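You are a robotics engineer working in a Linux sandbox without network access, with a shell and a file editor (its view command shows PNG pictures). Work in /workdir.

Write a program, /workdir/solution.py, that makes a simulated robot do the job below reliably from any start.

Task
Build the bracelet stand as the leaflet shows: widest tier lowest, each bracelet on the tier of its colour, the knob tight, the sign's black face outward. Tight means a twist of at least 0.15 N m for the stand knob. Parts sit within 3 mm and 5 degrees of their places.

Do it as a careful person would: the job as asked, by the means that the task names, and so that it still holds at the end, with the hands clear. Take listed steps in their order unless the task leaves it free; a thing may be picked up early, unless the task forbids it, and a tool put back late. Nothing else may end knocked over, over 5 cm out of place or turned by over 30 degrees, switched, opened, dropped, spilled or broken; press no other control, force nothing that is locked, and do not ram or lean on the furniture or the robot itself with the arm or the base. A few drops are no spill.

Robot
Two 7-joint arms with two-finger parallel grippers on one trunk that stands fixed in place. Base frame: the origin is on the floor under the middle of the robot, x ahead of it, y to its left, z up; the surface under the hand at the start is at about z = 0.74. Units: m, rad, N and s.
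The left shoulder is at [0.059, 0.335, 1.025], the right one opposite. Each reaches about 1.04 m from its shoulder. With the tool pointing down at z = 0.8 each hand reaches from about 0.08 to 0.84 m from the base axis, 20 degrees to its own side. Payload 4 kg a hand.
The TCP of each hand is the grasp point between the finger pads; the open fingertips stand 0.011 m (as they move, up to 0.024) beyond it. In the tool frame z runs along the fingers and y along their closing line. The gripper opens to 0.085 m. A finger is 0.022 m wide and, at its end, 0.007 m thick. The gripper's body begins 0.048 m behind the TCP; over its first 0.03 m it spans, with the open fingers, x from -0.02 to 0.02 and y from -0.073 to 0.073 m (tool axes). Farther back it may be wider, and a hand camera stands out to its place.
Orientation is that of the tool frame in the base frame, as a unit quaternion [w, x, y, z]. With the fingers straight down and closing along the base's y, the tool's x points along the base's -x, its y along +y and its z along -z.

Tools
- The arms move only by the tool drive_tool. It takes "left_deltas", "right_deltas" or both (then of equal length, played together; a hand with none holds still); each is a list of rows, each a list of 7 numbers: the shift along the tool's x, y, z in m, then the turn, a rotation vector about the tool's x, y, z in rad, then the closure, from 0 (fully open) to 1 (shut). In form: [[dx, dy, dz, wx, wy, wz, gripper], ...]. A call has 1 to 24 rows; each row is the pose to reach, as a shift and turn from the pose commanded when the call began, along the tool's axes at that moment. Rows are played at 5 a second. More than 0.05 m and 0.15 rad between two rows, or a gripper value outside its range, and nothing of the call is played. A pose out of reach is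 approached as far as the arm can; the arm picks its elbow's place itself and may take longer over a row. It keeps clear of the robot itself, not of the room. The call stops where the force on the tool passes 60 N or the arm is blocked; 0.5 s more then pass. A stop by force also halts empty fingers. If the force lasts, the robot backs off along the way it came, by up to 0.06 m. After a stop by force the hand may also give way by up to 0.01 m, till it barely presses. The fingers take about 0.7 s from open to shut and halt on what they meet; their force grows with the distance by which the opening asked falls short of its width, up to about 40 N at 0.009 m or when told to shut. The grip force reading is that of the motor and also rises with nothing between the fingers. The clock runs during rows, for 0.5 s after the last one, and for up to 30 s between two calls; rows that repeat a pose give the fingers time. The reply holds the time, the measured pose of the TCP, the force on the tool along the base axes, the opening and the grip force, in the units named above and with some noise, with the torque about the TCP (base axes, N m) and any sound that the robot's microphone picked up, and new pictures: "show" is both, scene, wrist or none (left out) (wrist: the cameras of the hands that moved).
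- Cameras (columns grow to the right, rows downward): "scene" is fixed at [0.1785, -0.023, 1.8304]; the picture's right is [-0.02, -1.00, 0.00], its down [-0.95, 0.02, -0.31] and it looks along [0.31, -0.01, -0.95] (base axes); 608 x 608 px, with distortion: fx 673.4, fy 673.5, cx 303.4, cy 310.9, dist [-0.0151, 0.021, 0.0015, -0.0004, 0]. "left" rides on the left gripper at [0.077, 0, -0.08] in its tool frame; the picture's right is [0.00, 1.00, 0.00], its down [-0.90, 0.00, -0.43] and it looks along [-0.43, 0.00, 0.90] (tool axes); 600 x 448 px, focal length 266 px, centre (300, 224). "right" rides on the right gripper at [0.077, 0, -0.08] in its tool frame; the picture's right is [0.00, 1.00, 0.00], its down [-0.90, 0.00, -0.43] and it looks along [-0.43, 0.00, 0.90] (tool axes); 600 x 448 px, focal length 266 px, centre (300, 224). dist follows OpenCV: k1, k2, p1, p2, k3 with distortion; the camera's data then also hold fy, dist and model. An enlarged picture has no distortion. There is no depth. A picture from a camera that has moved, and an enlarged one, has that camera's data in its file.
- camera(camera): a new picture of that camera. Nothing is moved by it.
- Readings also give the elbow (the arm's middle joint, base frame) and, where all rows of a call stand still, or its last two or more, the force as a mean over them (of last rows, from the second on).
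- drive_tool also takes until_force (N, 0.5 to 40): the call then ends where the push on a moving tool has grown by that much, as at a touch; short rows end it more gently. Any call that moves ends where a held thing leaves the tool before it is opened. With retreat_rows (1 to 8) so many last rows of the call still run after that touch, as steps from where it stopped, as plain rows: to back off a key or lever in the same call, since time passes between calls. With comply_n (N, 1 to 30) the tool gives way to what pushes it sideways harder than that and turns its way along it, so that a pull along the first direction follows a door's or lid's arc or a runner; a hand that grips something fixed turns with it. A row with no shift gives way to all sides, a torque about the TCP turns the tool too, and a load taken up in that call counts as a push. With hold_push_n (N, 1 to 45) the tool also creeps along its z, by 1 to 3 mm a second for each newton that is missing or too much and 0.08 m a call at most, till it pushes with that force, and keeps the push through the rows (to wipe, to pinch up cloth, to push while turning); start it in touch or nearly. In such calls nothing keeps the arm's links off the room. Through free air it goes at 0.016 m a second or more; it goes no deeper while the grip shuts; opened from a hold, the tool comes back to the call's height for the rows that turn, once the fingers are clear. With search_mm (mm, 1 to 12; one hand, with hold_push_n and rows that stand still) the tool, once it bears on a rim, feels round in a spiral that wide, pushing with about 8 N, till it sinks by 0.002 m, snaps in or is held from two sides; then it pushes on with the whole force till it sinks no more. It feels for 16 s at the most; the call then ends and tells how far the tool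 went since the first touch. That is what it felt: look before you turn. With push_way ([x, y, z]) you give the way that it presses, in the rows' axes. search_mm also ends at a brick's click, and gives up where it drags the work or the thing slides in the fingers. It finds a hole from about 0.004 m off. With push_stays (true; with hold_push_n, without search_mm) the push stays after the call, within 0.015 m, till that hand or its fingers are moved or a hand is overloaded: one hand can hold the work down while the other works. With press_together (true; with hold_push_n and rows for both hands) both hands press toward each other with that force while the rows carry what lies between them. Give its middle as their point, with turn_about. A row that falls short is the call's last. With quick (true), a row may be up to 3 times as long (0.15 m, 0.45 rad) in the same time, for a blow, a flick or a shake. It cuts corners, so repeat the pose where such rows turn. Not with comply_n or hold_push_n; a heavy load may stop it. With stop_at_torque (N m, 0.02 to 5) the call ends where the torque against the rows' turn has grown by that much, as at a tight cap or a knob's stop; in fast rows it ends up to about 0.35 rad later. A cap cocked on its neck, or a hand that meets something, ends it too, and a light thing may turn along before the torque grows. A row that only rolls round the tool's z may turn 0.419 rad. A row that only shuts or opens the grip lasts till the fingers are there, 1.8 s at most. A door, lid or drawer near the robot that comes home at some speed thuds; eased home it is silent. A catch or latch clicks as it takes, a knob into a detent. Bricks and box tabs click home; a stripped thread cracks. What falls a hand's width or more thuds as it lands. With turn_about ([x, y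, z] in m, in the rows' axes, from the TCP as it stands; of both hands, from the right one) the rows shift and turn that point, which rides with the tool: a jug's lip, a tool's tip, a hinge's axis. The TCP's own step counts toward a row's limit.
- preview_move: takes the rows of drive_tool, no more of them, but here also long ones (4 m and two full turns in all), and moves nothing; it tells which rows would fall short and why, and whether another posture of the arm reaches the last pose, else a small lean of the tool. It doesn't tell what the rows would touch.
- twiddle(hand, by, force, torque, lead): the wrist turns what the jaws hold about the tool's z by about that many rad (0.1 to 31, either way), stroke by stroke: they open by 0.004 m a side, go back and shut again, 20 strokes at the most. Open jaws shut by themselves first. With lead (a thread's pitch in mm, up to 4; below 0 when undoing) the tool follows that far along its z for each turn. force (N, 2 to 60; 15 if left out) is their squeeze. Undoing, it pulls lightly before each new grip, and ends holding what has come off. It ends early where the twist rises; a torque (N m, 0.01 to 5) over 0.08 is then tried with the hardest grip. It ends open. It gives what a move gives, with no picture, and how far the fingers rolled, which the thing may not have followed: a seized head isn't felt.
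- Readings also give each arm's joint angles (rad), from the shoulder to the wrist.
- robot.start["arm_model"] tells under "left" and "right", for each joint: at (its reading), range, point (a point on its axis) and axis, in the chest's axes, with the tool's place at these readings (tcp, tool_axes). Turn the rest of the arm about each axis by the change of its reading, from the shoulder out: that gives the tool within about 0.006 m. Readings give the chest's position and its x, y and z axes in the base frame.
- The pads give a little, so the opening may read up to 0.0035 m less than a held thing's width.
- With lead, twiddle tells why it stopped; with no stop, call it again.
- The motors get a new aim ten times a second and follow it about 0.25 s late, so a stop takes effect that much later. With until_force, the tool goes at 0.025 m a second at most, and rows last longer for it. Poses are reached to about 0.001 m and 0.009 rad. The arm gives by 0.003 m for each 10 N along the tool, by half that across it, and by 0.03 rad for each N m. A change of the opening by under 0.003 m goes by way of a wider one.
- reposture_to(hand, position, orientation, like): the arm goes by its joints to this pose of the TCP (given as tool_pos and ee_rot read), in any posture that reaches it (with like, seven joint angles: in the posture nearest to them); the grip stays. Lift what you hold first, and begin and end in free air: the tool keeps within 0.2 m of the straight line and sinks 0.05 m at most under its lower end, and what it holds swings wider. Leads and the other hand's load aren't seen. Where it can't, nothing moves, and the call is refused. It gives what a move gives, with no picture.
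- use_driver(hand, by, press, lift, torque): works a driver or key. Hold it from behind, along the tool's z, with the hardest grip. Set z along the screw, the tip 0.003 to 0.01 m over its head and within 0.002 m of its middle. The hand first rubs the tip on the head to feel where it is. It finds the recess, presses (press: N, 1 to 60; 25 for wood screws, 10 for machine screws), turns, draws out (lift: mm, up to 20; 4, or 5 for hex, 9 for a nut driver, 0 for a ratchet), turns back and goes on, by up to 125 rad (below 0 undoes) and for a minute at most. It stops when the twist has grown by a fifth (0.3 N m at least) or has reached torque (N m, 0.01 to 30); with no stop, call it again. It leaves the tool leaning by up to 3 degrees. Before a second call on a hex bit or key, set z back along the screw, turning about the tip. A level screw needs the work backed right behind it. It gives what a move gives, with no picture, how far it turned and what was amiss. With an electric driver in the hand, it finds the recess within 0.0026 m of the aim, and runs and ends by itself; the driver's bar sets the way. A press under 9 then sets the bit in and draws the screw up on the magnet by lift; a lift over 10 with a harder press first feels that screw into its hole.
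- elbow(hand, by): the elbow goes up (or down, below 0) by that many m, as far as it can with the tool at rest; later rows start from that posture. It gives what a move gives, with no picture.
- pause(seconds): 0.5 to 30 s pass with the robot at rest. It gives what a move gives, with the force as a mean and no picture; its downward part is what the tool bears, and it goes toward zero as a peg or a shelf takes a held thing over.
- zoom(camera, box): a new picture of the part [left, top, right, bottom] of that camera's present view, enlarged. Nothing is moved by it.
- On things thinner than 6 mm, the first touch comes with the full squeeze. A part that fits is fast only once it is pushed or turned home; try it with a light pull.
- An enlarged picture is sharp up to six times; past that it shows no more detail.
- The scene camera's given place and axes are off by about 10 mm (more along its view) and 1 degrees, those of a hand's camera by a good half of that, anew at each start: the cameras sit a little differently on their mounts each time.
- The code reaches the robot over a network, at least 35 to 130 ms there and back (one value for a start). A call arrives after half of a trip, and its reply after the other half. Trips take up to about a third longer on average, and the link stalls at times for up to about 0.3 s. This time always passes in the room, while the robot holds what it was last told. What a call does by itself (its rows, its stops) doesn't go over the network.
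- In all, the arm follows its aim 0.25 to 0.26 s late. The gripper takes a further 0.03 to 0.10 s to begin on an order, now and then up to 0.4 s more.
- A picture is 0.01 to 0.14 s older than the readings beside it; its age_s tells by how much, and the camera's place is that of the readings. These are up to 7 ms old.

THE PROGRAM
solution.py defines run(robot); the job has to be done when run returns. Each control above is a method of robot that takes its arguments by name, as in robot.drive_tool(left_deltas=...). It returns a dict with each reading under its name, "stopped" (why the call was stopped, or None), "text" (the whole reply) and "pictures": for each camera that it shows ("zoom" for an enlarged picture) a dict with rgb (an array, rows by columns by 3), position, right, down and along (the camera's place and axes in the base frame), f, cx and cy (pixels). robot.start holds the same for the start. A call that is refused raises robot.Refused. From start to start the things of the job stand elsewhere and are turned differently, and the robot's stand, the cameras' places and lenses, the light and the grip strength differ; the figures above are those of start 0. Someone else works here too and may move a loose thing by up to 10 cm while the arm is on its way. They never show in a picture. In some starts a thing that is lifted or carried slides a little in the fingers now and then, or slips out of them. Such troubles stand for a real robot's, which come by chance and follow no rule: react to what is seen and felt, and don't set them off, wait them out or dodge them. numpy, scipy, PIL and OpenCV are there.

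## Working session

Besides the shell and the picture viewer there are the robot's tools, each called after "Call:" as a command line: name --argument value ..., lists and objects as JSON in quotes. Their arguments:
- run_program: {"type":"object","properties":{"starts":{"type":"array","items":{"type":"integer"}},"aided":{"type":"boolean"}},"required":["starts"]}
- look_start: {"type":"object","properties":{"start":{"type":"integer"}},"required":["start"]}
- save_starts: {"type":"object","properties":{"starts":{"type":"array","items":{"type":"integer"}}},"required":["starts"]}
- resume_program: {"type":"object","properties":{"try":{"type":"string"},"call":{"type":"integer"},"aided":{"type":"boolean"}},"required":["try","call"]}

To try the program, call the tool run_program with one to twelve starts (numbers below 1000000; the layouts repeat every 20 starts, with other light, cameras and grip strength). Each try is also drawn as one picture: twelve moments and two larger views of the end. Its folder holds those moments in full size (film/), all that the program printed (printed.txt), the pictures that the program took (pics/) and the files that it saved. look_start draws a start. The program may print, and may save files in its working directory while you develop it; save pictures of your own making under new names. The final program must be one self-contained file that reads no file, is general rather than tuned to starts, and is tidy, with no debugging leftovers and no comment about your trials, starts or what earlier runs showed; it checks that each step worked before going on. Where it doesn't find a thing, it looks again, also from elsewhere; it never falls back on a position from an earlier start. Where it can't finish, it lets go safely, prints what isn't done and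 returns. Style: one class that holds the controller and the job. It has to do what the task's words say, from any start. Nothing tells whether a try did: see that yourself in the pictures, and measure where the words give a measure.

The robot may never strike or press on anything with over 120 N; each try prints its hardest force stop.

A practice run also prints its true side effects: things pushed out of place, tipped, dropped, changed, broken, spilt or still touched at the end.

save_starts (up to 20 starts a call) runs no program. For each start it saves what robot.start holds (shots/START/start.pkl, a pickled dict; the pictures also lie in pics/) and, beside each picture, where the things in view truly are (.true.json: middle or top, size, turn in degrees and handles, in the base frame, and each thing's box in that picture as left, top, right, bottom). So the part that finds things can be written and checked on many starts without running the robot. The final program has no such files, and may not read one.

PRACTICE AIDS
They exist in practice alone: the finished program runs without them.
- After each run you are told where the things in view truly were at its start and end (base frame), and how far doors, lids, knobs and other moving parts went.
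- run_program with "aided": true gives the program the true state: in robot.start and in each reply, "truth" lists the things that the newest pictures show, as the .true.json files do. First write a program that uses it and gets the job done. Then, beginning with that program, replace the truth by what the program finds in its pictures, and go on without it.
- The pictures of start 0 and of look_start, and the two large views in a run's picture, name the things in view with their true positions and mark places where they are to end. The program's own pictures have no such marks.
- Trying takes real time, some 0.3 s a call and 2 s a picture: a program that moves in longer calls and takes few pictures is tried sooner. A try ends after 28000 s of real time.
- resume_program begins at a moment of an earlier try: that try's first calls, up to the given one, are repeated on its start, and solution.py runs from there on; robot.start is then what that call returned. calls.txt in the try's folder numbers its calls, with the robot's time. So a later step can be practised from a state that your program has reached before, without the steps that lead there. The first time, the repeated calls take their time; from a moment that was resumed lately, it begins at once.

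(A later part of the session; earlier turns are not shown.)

Call:
run_program --starts '[1009,1010,1011,1012,1013,1014,1015,1016,1017,1018]'

```text
start 1009: the program ran to its end; ended at 1342 s after 641 calls; force stops 0; side effects: none; picture: runs/033_start1009/film.png
truly, at the start (base frame, m): stand base middle [0.394, -0.15, 0.757], turned -90.0 degrees; purple tier middle [0.306, 0.225, 0.761], turned 147.0 degrees; purple sample bracelet middle [0.47, -0.521, 0.749], turned -120.0 degrees; teal tier middle [0.436, -0.303, 0.761], turned -148.0 degrees; teal sample bracelet middle [0.273, 0.037, 0.749], turned -45.0 degrees; yellow tier middle [0.452, 0.006, 0.761], turned 0.0 degrees; yellow sample bracelet middle [0.282, -0.288, 0.749], turned -96.0 degrees; pink tier middle [0.321, -0.475, 0.761], turned 116.0 degrees; pink sample bracelet middle [0.464, 0.134, 0.749], turned 71.0 degrees; white tier middle [0.659, 0.145, 0.771], turned 36.0 degrees; white sample bracelet middle [0.607, -0.474, 0.749], turned 22.0 degrees; top disc middle [0.568, -0.305, 0.749], turned 90.0 degrees; size sign middle [0.558, -0.075, 0.77], turned -90.0 degrees; stand knob middle [0.556, -0.2, 0.75], turned 24.0 degrees; red buckle socket middle [0.521, -0.623, 0.746], turned -175.0 degrees; thumb nut middle [0.613, -0.63, 0.747], turned -90.0 degrees
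truly, at the end (base frame, m): stand base middle [0.394, -0.15, 0.757], turned -90.0 degrees; purple tier middle [0.413, -0.15, 0.785], turned 89.0 degrees; purple sample bracelet middle [0.414, -0.15, 0.782], turned -3.0 degrees; teal tier middle [0.413, -0.15, 0.818], turned -91.0 degrees; teal sample bracelet middle [0.413, -0.15, 0.815], turned -1.0 degrees; size sign middle [0.33, -0.15, 0.778], turned -90.0 degrees; red buckle socket middle [0.521, -0.623, 0.746], turned -175.0 degrees
sign: it faces the other way
The stand is built.

start 1010: the program ran to its end; ended at 998 s after 489 calls; force stops 0; side effects: none; picture: runs/033_start1010/film.png
truly, at the start (base frame, m): stand base middle [0.494, 0.0, 0.757], turned -90.0 degrees; purple tier middle [0.403, 0.302, 0.761], turned 50.0 degrees; purple sample bracelet middle [0.541, -0.288, 0.749], turned 131.0 degrees; teal tier middle [0.526, -0.148, 0.761], turned -91.0 degrees; teal sample bracelet middle [0.422, 0.162, 0.749], turned 89.0 degrees; yellow tier middle [0.553, 0.171, 0.761], turned -86.0 degrees; yellow sample bracelet middle [0.344, -0.171, 0.749], turned -21.0 degrees; pink tier middle [0.391, -0.391, 0.761], turned 93.0 degrees; pink sample bracelet middle [0.554, 0.307, 0.749], turned 53.0 degrees; white tier middle [0.683, 0.252, 0.771], turned 116.0 degrees; white sample bracelet middle [0.678, -0.291, 0.749], turned 118.0 degrees; top disc middle [0.674, -0.089, 0.749], turned 67.0 degrees; size sign middle [0.658, 0.075, 0.77], turned -90.0 degrees; stand knob middle [0.359, -0.034, 0.75], turned -5.0 degrees; red buckle socket middle [0.621, -0.473, 0.746], turned -175.0 degrees
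truly, at the end (base frame, m): stand base middle [0.494, 0.0, 0.757], turned -90.0 degrees; purple tier middle [0.513, 0.0, 0.785], turned 0.0 degrees; purple sample bracelet middle [0.513, 0.0, 0.782], turned -2.0 degrees; teal tier middle [0.513, 0.001, 0.818], turned -90.0 degrees; teal sample bracelet middle [0.514, 0.001, 0.815], turned -1.0 degrees; yellow tier middle [0.513, 0.0, 0.851], turned -89.0 degrees; yellow sample bracelet middle [0.517, 0.0, 0.848], turned 1.0 degrees; pink tier middle [0.513, 0.0, 0.884], turned 90.0 degrees; pink sample bracelet middle [0.516, 0.0, 0.881], turned 1.0 degrees; white tier middle [0.513, 0.0, 0.927], turned 90.0 degrees; white sample bracelet middle [0.515, 0.001, 0.914], turned 2.0 degrees; top disc middle [0.512, 0.001, 0.938], turned 85.0 degrees; size sign middle [0.43, 0.001, 0.778], turned -90.0 degrees; stand knob middle [0.513, 0.0, 0.957], turned -65.0 degrees
The stand is built.

start 1011: the program ran to its end; ended at 1131 s after 532 calls; force stops 0; side effects: none; picture: runs/033_start1011/film.png
truly, at the start (base frame, m): stand base middle [0.399, -0.109, 0.757], turned -93.0 degrees; purple tier middle [0.273, 0.102, 0.761], turned -148.0 degrees; purple sample bracelet middle [0.44, -0.395, 0.749], turned 129.0 degrees; teal tier middle [0.443, -0.25, 0.761], turned -86.0 degrees; teal sample bracelet middle [0.251, -0.099, 0.749], turned 173.0 degrees; yellow tier middle [0.456, 0.061, 0.761], turned -87.0 degrees; yellow sample bracelet middle [0.296, -0.325, 0.749], turned -12.0 degrees; pink tier middle [0.282, -0.454, 0.761], turned 16.0 degrees; pink sample bracelet middle [0.435, 0.221, 0.749], turned 99.0 degrees; white tier middle [0.648, 0.227, 0.771], turned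 -87.0 degrees; white sample bracelet middle [0.578, -0.409, 0.749], turned 137.0 degrees; top disc middle [0.586, -0.291, 0.749], turned -91.0 degrees; size sign middle [0.558, -0.025, 0.77], turned -90.0 degrees; stand knob middle [0.569, -0.118, 0.75], turned -18.0 degrees; red buckle socket middle [0.521, -0.573, 0.746], turned -175.0 degrees; thumb nut middle [0.613, -0.58, 0.747], turned -90.0 degrees
truly, at the end (base frame, m): stand base middle [0.399, -0.109, 0.757], turned -93.0 degrees; purple tier middle [0.418, -0.11, 0.785], turned 176.0 degrees; purple sample bracelet middle [0.419, -0.111, 0.782], turned -6.0 degrees; teal tier middle [0.418, -0.11, 0.818], turned -94.0 degrees; teal sample bracelet middle [0.42, -0.11, 0.815], turned -4.0 degrees; yellow tier middle [0.418, -0.11, 0.851], turned -93.0 degrees; yellow sample bracelet middle [0.419, -0.111, 0.848], turned -2.0 degrees; pink tier middle [0.418, -0.111, 0.884], turned 87.0 degrees; pink sample bracelet middle [0.419, -0.111, 0.881], turned -3.0 degrees; white tier middle [0.418, -0.11, 0.927], turned -93.0 degrees; top disc middle [0.417, -0.11, 0.938], turned -61.0 degrees; size sign middle [0.335, -0.106, 0.778], turned -93.0 degrees; stand knob middle [0.418, -0.11, 0.957], turned -33.0 degrees; red buckle socket middle [0.521, -0.573, 0.746], turned -175.0 degrees
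white tier: it slipped out of the fingers
The stand is built.

start 1012: the program ran to its end; ended at 1075 s after 518 calls; force stops 0; side effects: none; picture: runs/033_start1012/film.png
truly, at the start (base frame, m): stand base middle [0.36, -0.106, 0.757], turned -87.0 degrees; purple tier middle [0.293, 0.248, 0.761], turned 126.0 degrees; purple sample bracelet middle [0.416, -0.381, 0.749], turned 131.0 degrees; teal tier middle [0.402, -0.25, 0.761], turned -90.0 degrees; teal sample bracelet middle [0.282, 0.069, 0.749], turned 69.0 degrees; yellow tier middle [0.414, 0.059, 0.761], turned -97.0 degrees; yellow sample bracelet middle [0.276, -0.246, 0.749], turned 136.0 degrees; pink tier middle [0.268, -0.435, 0.761], turned 75.0 degrees; pink sample bracelet middle [0.524, 0.201, 0.749], turned -126.0 degrees; white tier middle [0.689, 0.209, 0.771], turned 102.0 degrees; white sample bracelet middle [0.543, -0.428, 0.749], turned -107.0 degrees; top disc middle [0.587, -0.271, 0.749], turned 173.0 degrees; size sign middle [0.558, -0.025, 0.77], turned -90.0 degrees; stand knob middle [0.594, -0.181, 0.75], turned 126.0 degrees; bracelet stand leaflet middle [0.783, -0.096, 0.873], turned -100.0 degrees; red buckle socket middle [0.521, -0.573, 0.746], turned -175.0 degrees
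truly, at the end (base frame, m): stand base middle [0.36, -0.106, 0.757], turned -87.0 degrees; purple tier middle [0.379, -0.105, 0.785], turned 92.0 degrees; purple sample bracelet middle [0.381, -0.105, 0.782], turned 1.0 degrees; teal tier middle [0.379, -0.105, 0.818], turned -88.0 degrees; teal sample bracelet middle [0.381, -0.105, 0.815], turned 0.0 degrees; yellow tier middle [0.379, -0.105, 0.851], turned -87.0 degrees; pink tier middle [0.379, -0.105, 0.884], turned 93.0 degrees; white tier middle [0.379, -0.105, 0.927], turned 93.0 degrees; top disc middle [0.379, -0.105, 0.938], turned -153.0 degrees; size sign middle [0.297, -0.11, 0.778], turned -87.0 degrees; stand knob middle [0.379, -0.105, 0.957], turned 78.0 degrees; red buckle socket middle [0.521, -0.573, 0.746], turned -175.0 degrees
left camera: its views of the tiers disagree
The stand is built.

start 1013: the program ran to its end; ended at 1056 s after 504 calls; force stops 0; side effects: none; picture: runs/033_start1013/film.png
truly, at the start (base frame, m): stand base middle [0.41, 0.001, 0.757], turned -98.0 degrees; purple tier middle [0.324, 0.283, 0.761], turned 91.0 degrees; purple sample bracelet middle [0.426, -0.272, 0.749], turned 146.0 degrees; teal tier middle [0.443, -0.15, 0.761], turned -86.0 degrees; teal sample bracelet middle [0.249, 0.1, 0.749], turned -166.0 degrees; yellow tier middle [0.445, 0.159, 0.761], turned -97.0 degrees; yellow sample bracelet middle [0.226, -0.11, 0.749], turned 125.0 degrees; pink tier middle [0.279, -0.244, 0.761], turned 23.0 degrees; pink sample bracelet middle [0.458, 0.329, 0.749], turned 96.0 degrees; white tier middle [0.576, 0.236, 0.771], turned -30.0 degrees; white sample bracelet middle [0.66, -0.242, 0.749], turned -162.0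 degrees; top disc middle [0.556, -0.131, 0.749], turned -5.0 degrees; size sign middle [0.558, 0.075, 0.77], turned -90.0 degrees; stand knob middle [0.276, -0.008, 0.75], turned -27.0 degrees; bracelet stand leaflet middle [0.774, 0.108, 0.873], turned -86.0 degrees; red buckle socket middle [0.521, -0.473, 0.746], turned -175.0 degrees
truly, at the end (base frame, m): stand base middle [0.41, 0.001, 0.757], turned -99.0 degrees; purple tier middle [0.429, -0.002, 0.785], turned 80.0 degrees; purple sample bracelet middle [0.432, -0.001, 0.782], turned -11.0 degrees; teal tier middle [0.429, -0.001, 0.818], turned -99.0 degrees; teal sample bracelet middle [0.431, -0.002, 0.815], turned -10.0 degrees; yellow tier middle [0.429, -0.001, 0.851], turned -99.0 degrees; yellow sample bracelet middle [0.434, -0.002, 0.848], turned -9.0 degrees; pink tier middle [0.43, -0.002, 0.884], turned 81.0 degrees; pink sample bracelet middle [0.433, -0.002, 0.881], turned -9.0 degrees; white tier middle [0.429, -0.002, 0.927], turned -9.0 degrees; top disc middle [0.43, -0.001, 0.938], turned 16.0 degrees; size sign middle [0.347, 0.011, 0.778], turned -98.0 degrees; stand knob middle [0.429, -0.002, 0.957], turned 35.0 degrees; red buckle socket middle [0.521, -0.473, 0.746], turned -175.0 degrees; long post middle [0.621, -0.565, 0.77], turned -95.0 degrees
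The stand is built.

start 1014: the program ran to its end; ended at 1034 s after 495 calls; force stops 0; side effects: none; picture: runs/033_start1014/film.png
truly, at the start (base frame, m): stand base middle [0.508, -0.1, 0.757], turned -94.0 degrees; purple tier middle [0.381, 0.271, 0.761], turned -139.0 degrees; purple sample bracelet middle [0.509, -0.419, 0.749], turned 128.0 degrees; teal tier middle [0.536, -0.249, 0.761], turned -85.0 degrees; teal sample bracelet middle [0.43, 0.069, 0.749], turned 120.0 degrees; yellow tier middle [0.562, 0.042, 0.761], turned -76.0 degrees; yellow sample bracelet middle [0.401, -0.246, 0.749], turned -131.0 degrees; pink tier middle [0.376, -0.387, 0.761], turned -106.0 degrees; pink sample bracelet middle [0.53, 0.231, 0.749], turned 94.0 degrees; white tier middle [0.797, 0.134, 0.771], turned 175.0 degrees; white sample bracelet middle [0.646, -0.428, 0.749], turned -37.0 degrees; top disc middle [0.662, -0.145, 0.749], turned -105.0 degrees; size sign middle [0.658, -0.025, 0.77], turned -90.0 degrees; stand knob middle [0.38, -0.085, 0.75], turned 115.0 degrees; bracelet stand leaflet middle [0.849, -0.176, 0.873], turned -83.0 degrees; red buckle socket middle [0.621, -0.573, 0.746], turned -175.0 degrees
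truly, at the end (base frame, m): stand base middle [0.508, -0.099, 0.757], turned -94.0 degrees; purple tier middle [0.527, -0.101, 0.785], turned 175.0 degrees; purple sample bracelet middle [0.528, -0.101, 0.782], turned -7.0 degrees; teal tier middle [0.527, -0.101, 0.818], turned -94.0 degrees; teal sample bracelet middle [0.528, -0.1, 0.815], turned -5.0 degrees; yellow tier middle [0.527, -0.101, 0.851], turned -95.0 degrees; yellow sample bracelet middle [0.531, -0.102, 0.848], turned -5.0 degrees; pink tier middle [0.527, -0.1, 0.884], turned -94.0 degrees; pink sample bracelet middle [0.53, -0.101, 0.881], turned -3.0 degrees; white tier middle [0.527, -0.1, 0.927], turned 176.0 degrees; white sample bracelet middle [0.529, -0.099, 0.914], turned -2.0 degrees; top disc middle [0.527, -0.1, 0.938], turned -91.0 degrees; size sign middle [0.444, -0.095, 0.778], turned -93.0 degrees; stand knob middle [0.527, -0.1, 0.957], turned 19.0 degrees
The stand is built.

start 1015: the program ran to its end; ended at 1133 s after 550 calls; force stops 0; side effects: none; picture: runs/033_start1015/film.png
truly, at the start (base frame, m): stand base middle [0.485, -0.051, 0.757], turned -92.0 degrees; purple tier middle [0.351, 0.232, 0.761], turned -77.0 degrees; purple sample bracelet middle [0.485, -0.33, 0.749], turned 136.0 degrees; teal tier middle [0.495, -0.193, 0.761], turned -84.0 degrees; teal sample bracelet middle [0.367, 0.08, 0.749], turned -15.0 degrees; yellow tier middle [0.498, 0.104, 0.761], turned -87.0 degrees; yellow sample bracelet middle [0.328, -0.234, 0.749], turned -106.0 degrees; pink tier middle [0.324, -0.369, 0.761], turned -43.0 degrees; pink sample bracelet middle [0.508, 0.24, 0.749], turned -92.0 degrees; white tier middle [0.653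, 0.24, 0.771], turned 166.0 degrees; white sample bracelet middle [0.636, -0.435, 0.749], turned -47.0 degrees; top disc middle [0.655, -0.236, 0.749], turned -124.0 degrees; size sign middle [0.608, 0.025, 0.77], turned -90.0 degrees; stand knob middle [0.295, -0.079, 0.75], turned -36.0 degrees; red buckle socket middle [0.571, -0.523, 0.746], turned -175.0 degrees; thumb nut middle [0.663, -0.53, 0.747], turned -90.0 degrees
truly, at the end (base frame, m): stand base middle [0.484, -0.051, 0.757], turned -92.0 degrees; purple tier middle [0.504, -0.052, 0.785], turned -92.0 degrees; purple sample bracelet middle [0.505, -0.052, 0.782], turned -3.0 degrees; teal tier middle [0.504, -0.051, 0.818], turned -92.0 degrees; teal sample bracelet middle [0.505, -0.052, 0.815], turned -2.0 degrees; yellow tier middle [0.504, -0.051, 0.851], turned -91.0 degrees; yellow sample bracelet middle [0.506, -0.052, 0.848], turned 0.0 degrees; pink tier middle [0.504, -0.051, 0.884], turned -1.0 degrees; pink sample bracelet middle [0.507, -0.052, 0.881], turned -1.0 degrees; white tier middle [0.504, -0.051, 0.927], turned 178.0 degrees; top disc middle [0.504, -0.05, 0.938], turned -102.0 degrees; size sign middle [0.421, -0.049, 0.778], turned -92.0 degrees; stand knob middle [0.504, -0.051, 0.957], turned -89.0 degrees; red buckle socket middle [0.571, -0.523, 0.746], turned -175.0 degrees
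right camera: its views of the tiers disagree
The stand is built.

start 1016: the program ran to its end; ended at 1059 s after 504 calls; force stops 0; side effects: none; picture: runs/033_start1016/film.png
truly, at the start (base frame, m): stand base middle [0.431, 0.041, 0.757], turned -90.0 degrees; purple tier middle [0.285, 0.351, 0.761], turned 175.0 degrees; purple sample bracelet middle [0.433, -0.228, 0.749], turned 107.0 degrees; teal tier middle [0.422, -0.095, 0.761], turned -80.0 degrees; teal sample bracelet middle [0.29, 0.204, 0.749], turned -20.0 degrees; yellow tier middle [0.449, 0.22, 0.761], turned -72.0 degrees; yellow sample bracelet middle [0.26, 0.007, 0.749], turned 81.0 degrees; pink tier middle [0.281, -0.223, 0.761], turned 32.0 degrees; pink sample bracelet middle [0.484, 0.375, 0.749], turned 105.0 degrees; white tier middle [0.643, 0.313, 0.771], turned -66.0 degrees; white sample bracelet middle [0.649, -0.333, 0.749], turned -127.0 degrees; top disc middle [0.56, -0.169, 0.749], turned 82.0 degrees; size sign middle [0.558, 0.125, 0.77], turned -90.0 degrees; stand knob middle [0.314, -0.12, 0.75], turned -51.0 degrees; bracelet stand leaflet middle [0.78, -0.035, 0.873], turned -92.0 degrees; red buckle socket middle [0.521, -0.423, 0.746], turned -175.0 degrees
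truly, at the end (base frame, m): stand base middle [0.431, 0.041, 0.757], turned -90.0 degrees; purple tier middle [0.45, 0.041, 0.785], turned 179.0 degrees; purple sample bracelet middle [0.451, 0.04, 0.782], turned -3.0 degrees; teal tier middle [0.451, 0.041, 0.818], turned -90.0 degrees; teal sample bracelet middle [0.451, 0.042, 0.815], turned -1.0 degrees; yellow tier middle [0.451, 0.041, 0.851], turned -90.0 degrees; yellow sample bracelet middle [0.454, 0.04, 0.848], turned -1.0 degrees; pink tier middle [0.451, 0.042, 0.884], turned 90.0 degrees; pink sample bracelet middle [0.454, 0.042, 0.881], turned 1.0 degrees; white tier middle [0.451, 0.041, 0.927], turned -90.0 degrees; top disc middle [0.451, 0.042, 0.938], turned 98.0 degrees; size sign middle [0.367, 0.041, 0.778], turned -90.0 degrees; stand knob middle [0.451, 0.041, 0.957], turned -36.0 degrees; red buckle socket middle [0.521, -0.423, 0.746], turned -175.0 degrees; cuff loom bed middle [0.554, -0.7, 0.761], turned -90.0 degrees; long post middle [0.62, -0.515, 0.77], turned -95.0 degrees
purple tier: it doesn't sit in the fingers as it should
The stand is built.

start 1017: the program ran to its end; ended at 1293 s after 594 calls; force stops 0; side effects: none; picture: runs/033_start1017/film.png
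truly, at the start (base frame, m): stand base middle [0.513, -0.051, 0.757], turned -84.0 degrees; purple tier middle [0.355, 0.19, 0.761], turned 127.0 degrees; purple sample bracelet middle [0.525, -0.376, 0.749], turned -94.0 degrees; teal tier middle [0.487, -0.246, 0.761], turned -75.0 degrees; teal sample bracelet middle [0.348, 0.039, 0.749], turned 47.0 degrees; yellow tier middle [0.519, 0.107, 0.761], turned -126.0 degrees; yellow sample bracelet middle [0.362, -0.202, 0.749], turned -79.0 degrees; pink tier middle [0.387, -0.43, 0.761], turned 157.0 degrees; pink sample bracelet middle [0.558, 0.258, 0.749], turned -70.0 degrees; white tier middle [0.698, 0.255, 0.771], turned -175.0 degrees; white sample bracelet middle [0.695, -0.385, 0.749], turned 167.0 degrees; top disc middle [0.674, -0.2, 0.749], turned 95.0 degrees; size sign middle [0.658, 0.025, 0.77], turned -90.0 degrees; stand knob middle [0.653, -0.282, 0.75], turned 144.0 degrees; bracelet stand leaflet middle [0.864, -0.043, 0.873], turned -87.0 degrees; red buckle socket middle [0.621, -0.523, 0.746], turned -175.0 degrees
truly, at the end (base frame, m): stand base middle [0.513, -0.051, 0.757], turned -84.0 degrees; purple tier middle [0.532, -0.049, 0.785], turned 95.0 degrees; purple sample bracelet middle [0.534, -0.05, 0.782], turned 4.0 degrees; teal tier middle [0.532, -0.049, 0.818], turned -84.0 degrees; teal sample bracelet middle [0.534, -0.049, 0.815], turned 4.0 degrees; yellow tier middle [0.533, -0.049, 0.851], turned -84.0 degrees; yellow sample bracelet middle [0.535, -0.051, 0.848], turned 6.0 degrees; pink tier middle [0.532, -0.049, 0.884], turned -174.0 degrees; pink sample bracelet middle [0.534, -0.05, 0.881], turned 4.0 degrees; white tier middle [0.532, -0.049, 0.927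], turned -174.0 degrees; size sign middle [0.449, -0.058, 0.778], turned -84.0 degrees
The stand is built.

start 1018: the program ran to its end; ended at 1087 s after 564 calls; force stops 0; side effects: none; picture: runs/033_start1018/film.png
truly, at the start (base frame, m): stand base middle [0.402, -0.052, 0.757], turned -90.0 degrees; purple tier middle [0.301, 0.254, 0.761], turned 22.0 degrees; purple sample bracelet middle [0.434, -0.403, 0.749], turned -101.0 degrees; teal tier middle [0.449, -0.204, 0.761], turned -91.0 degrees; teal sample bracelet middle [0.238, -0.065, 0.749], turned 167.0 degrees; yellow tier middle [0.468, 0.12, 0.761], turned -82.0 degrees; yellow sample bracelet middle [0.31, -0.196, 0.749], turned -6.0 degrees; pink tier middle [0.301, -0.373, 0.761], turned 58.0 degrees; pink sample bracelet middle [0.445, 0.281, 0.749], turned 109.0 degrees; white tier middle [0.592, 0.273, 0.771], turned 150.0 degrees; white sample bracelet middle [0.687, -0.312, 0.749], turned 20.0 degrees; top disc middle [0.596, -0.182, 0.749], turned 89.0 degrees; size sign middle [0.558, 0.025, 0.77], turned -90.0 degrees; stand knob middle [0.61, 0.075, 0.75], turned 28.0 degrees; bracelet stand leaflet middle [0.784, 0.012, 0.873], turned -92.0 degrees; red buckle socket middle [0.521, -0.523, 0.746], turned -175.0 degrees
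truly, at the end (base frame, m): stand base middle [0.402, -0.052, 0.757], turned -90.0 degrees; purple tier middle [0.422, -0.052, 0.785], turned 0.0 degrees; purple sample bracelet middle [0.423, -0.053, 0.782], turned 0.0 degrees; teal tier middle [0.422, -0.052, 0.818], turned -89.0 degrees; teal sample bracelet middle [0.423, -0.052, 0.815], turned 1.0 degrees; yellow tier middle [0.422, -0.052, 0.851], turned -90.0 degrees; pink tier middle [0.422, -0.052, 0.884], turned 91.0 degrees; white tier middle [0.422, -0.052, 0.927], turned 91.0 degrees; top disc middle [0.422, -0.053, 0.938], turned 101.0 degrees; size sign middle [0.339, -0.053, 0.778], turned -89.0 degrees; stand knob middle [0.422, -0.052, 0.957], turned 73.0 degrees; red buckle socket middle [0.521, -0.523, 0.746], turned -175.0 degrees
The stand is built.
```

```bash
cd /workdir && ls runs/033_start1009 runs/033_start1009/film
```

```text
runs/033_start1009:
calls.txt
film
film.png
pics
printed.txt
solution.py

runs/033_start1009/film:
00_0s.png
01_57s.png
02_97s.png
03_149s.png
04_223s.png
05_311s.png
06_389s.png
07_546s.png
08_757s.png
09_934s.png
10_1148s.png
11_1342s.png
```

View /workdir/runs/033_start1009/film.png

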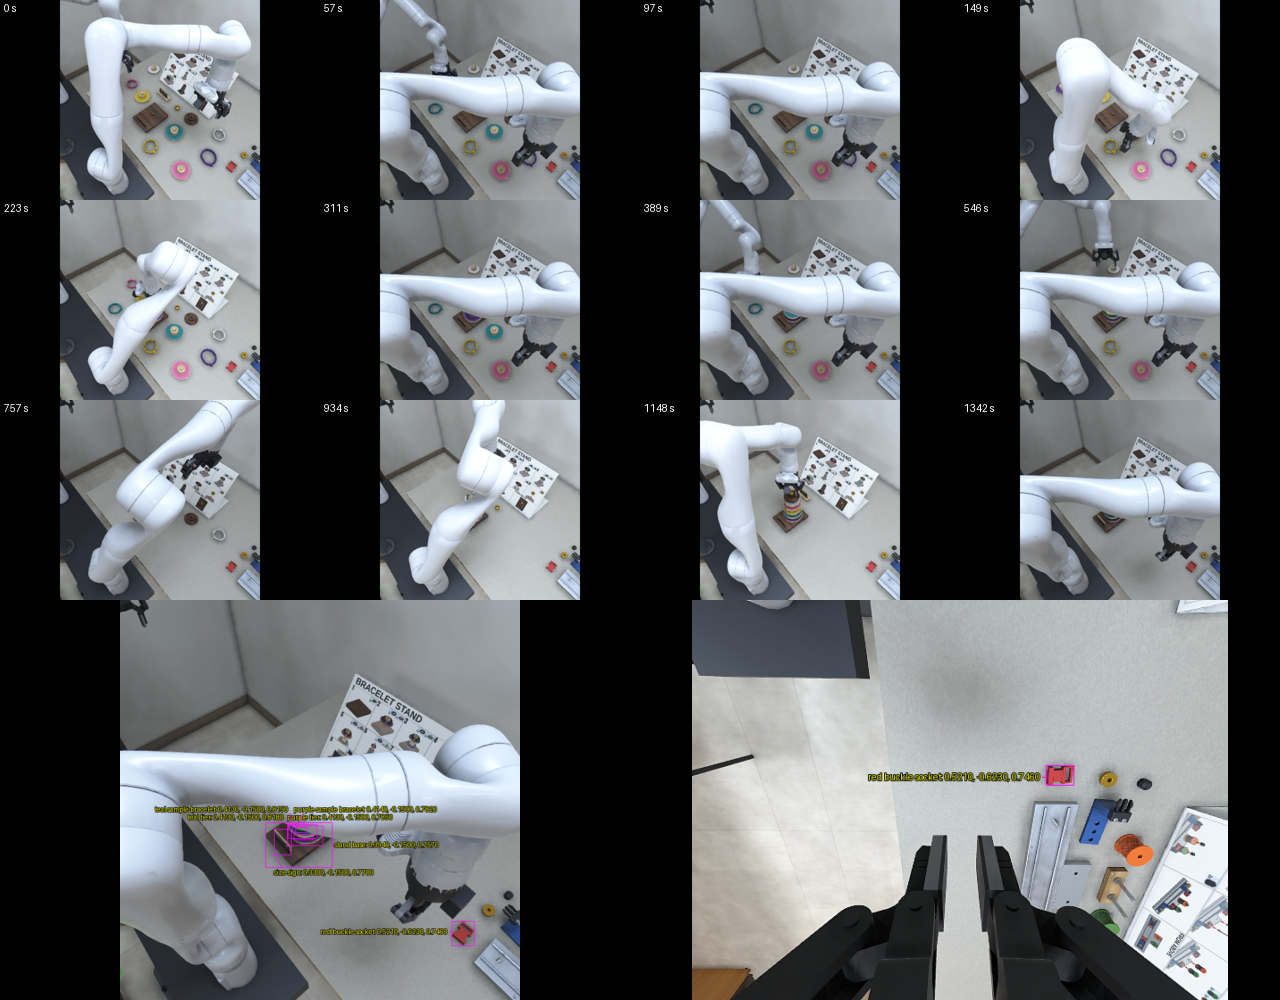

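View /workdir/runs/033_start1017/film.png

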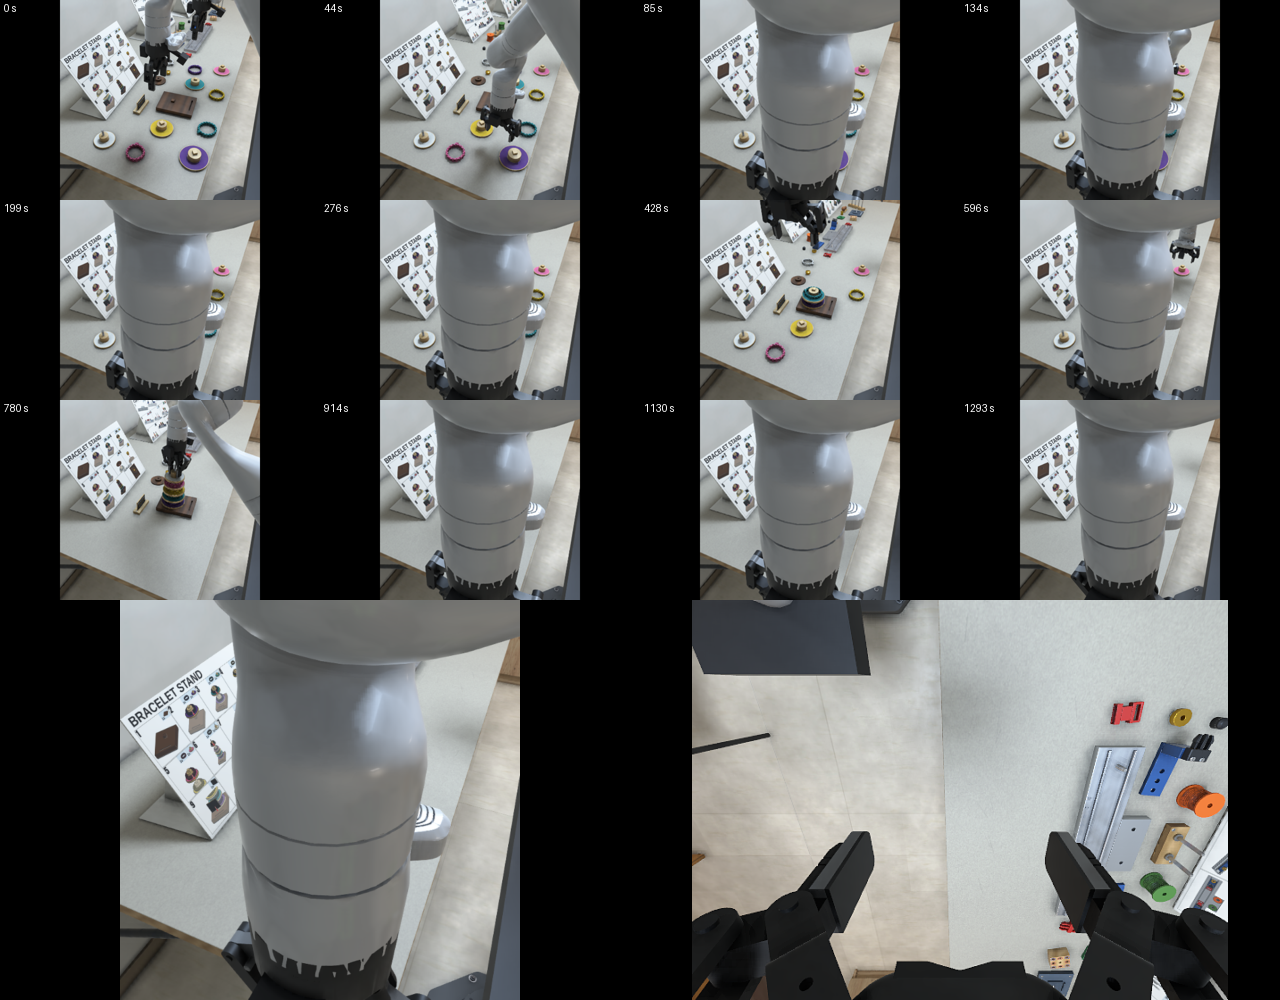

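```bash
cd /workdir && for s in 1009 1017 1012; do ls runs/033_start$s/pics | grep png | tail -6; tail -12 runs/033_start$s/calls.txt | cut -c1-200; done; cat tools/mont.py
```

```text
661_zoom.png
664_right.png
672_right.png
679_right.png
693_right.png
694_zoom.png
630 1319.9 s drive_tool
631 1323.5 s drive_tool
632 1326.2 s drive_tool
633 1327.2 s drive_tool
634 1328.2 s drive_tool
635 1332.5 s drive_tool
636 1333.7 s drive_tool
637 1334.7 s pause
638 1334.8 s camera
639 1336.3 s zoom
640 1338.3 s drive_tool
641 1341.9 s reposture_to
614_zoom.png
618_left.png
626_left.png
634_left.png
648_left.png
649_zoom.png
583 1266.5 s drive_tool
584 1270.3 s drive_tool
585 1273.1 s drive_tool
586 1274.5 s drive_tool
587 1275.5 s drive_tool
588 1279.9 s drive_tool
589 1281.6 s drive_tool
590 1282.7 s pause
591 1282.8 s camera
592 1284.4 s zoom
593 1286.4 s drive_tool
594 1292.5 s reposture_to
532_zoom.png
536_right.png
544_right.png
551_right.png
564_right.png
565_zoom.png
507 1049.5 s drive_tool
508 1053.0 s drive_tool
509 1055.6 s drive_tool
510 1056.5 s drive_tool
511 1057.5 s drive_tool
512 1061.9 s drive_tool
513 1065.3 s drive_tool
514 1066.4 s pause
515 1066.4 s camera
516 1067.5 s zoom
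517 1069.5 s drive_tool
518 1075.0 s reposture_to
import sys
from PIL import Image, ImageDraw
out=sys.argv[1]; cols=int(sys.argv[2]); sc=float(sys.argv[3]); fs=sys.argv[4:]
ims=[Image.open(f).convert('RGB') for f in fs]
ims=[im.resize((int(im.width*sc),int(im.height*sc)),Image.LANCZOS) for im in ims]
w=max(i.width for i in ims);h=max(i.height for i in ims)
W=Image.new('RGB',(w*min(cols,len(ims)),h*((len(ims)+cols-1)//cols)))
for j,im in enumerate(ims):
    W.paste(im,((j%cols)*w,(j//cols)*h)); ImageDraw.Draw(W).text(((j%cols)*w+3,(j//cols)*h+3),fs[j][-24:],fill=(255,0,0))
W.save(out)
```

```bash
cd /workdir && python tools/mont.py pics/end033.png 4 0.62 $(for s in 1009 1010 1011 1012 1013 1014 1015 1016 1017 1018; do ls runs/033_start$s/pics/*zoom.png | tail -1; done); cat runs/033_start1017/printed.txt
```

```text
The stand is built.
```

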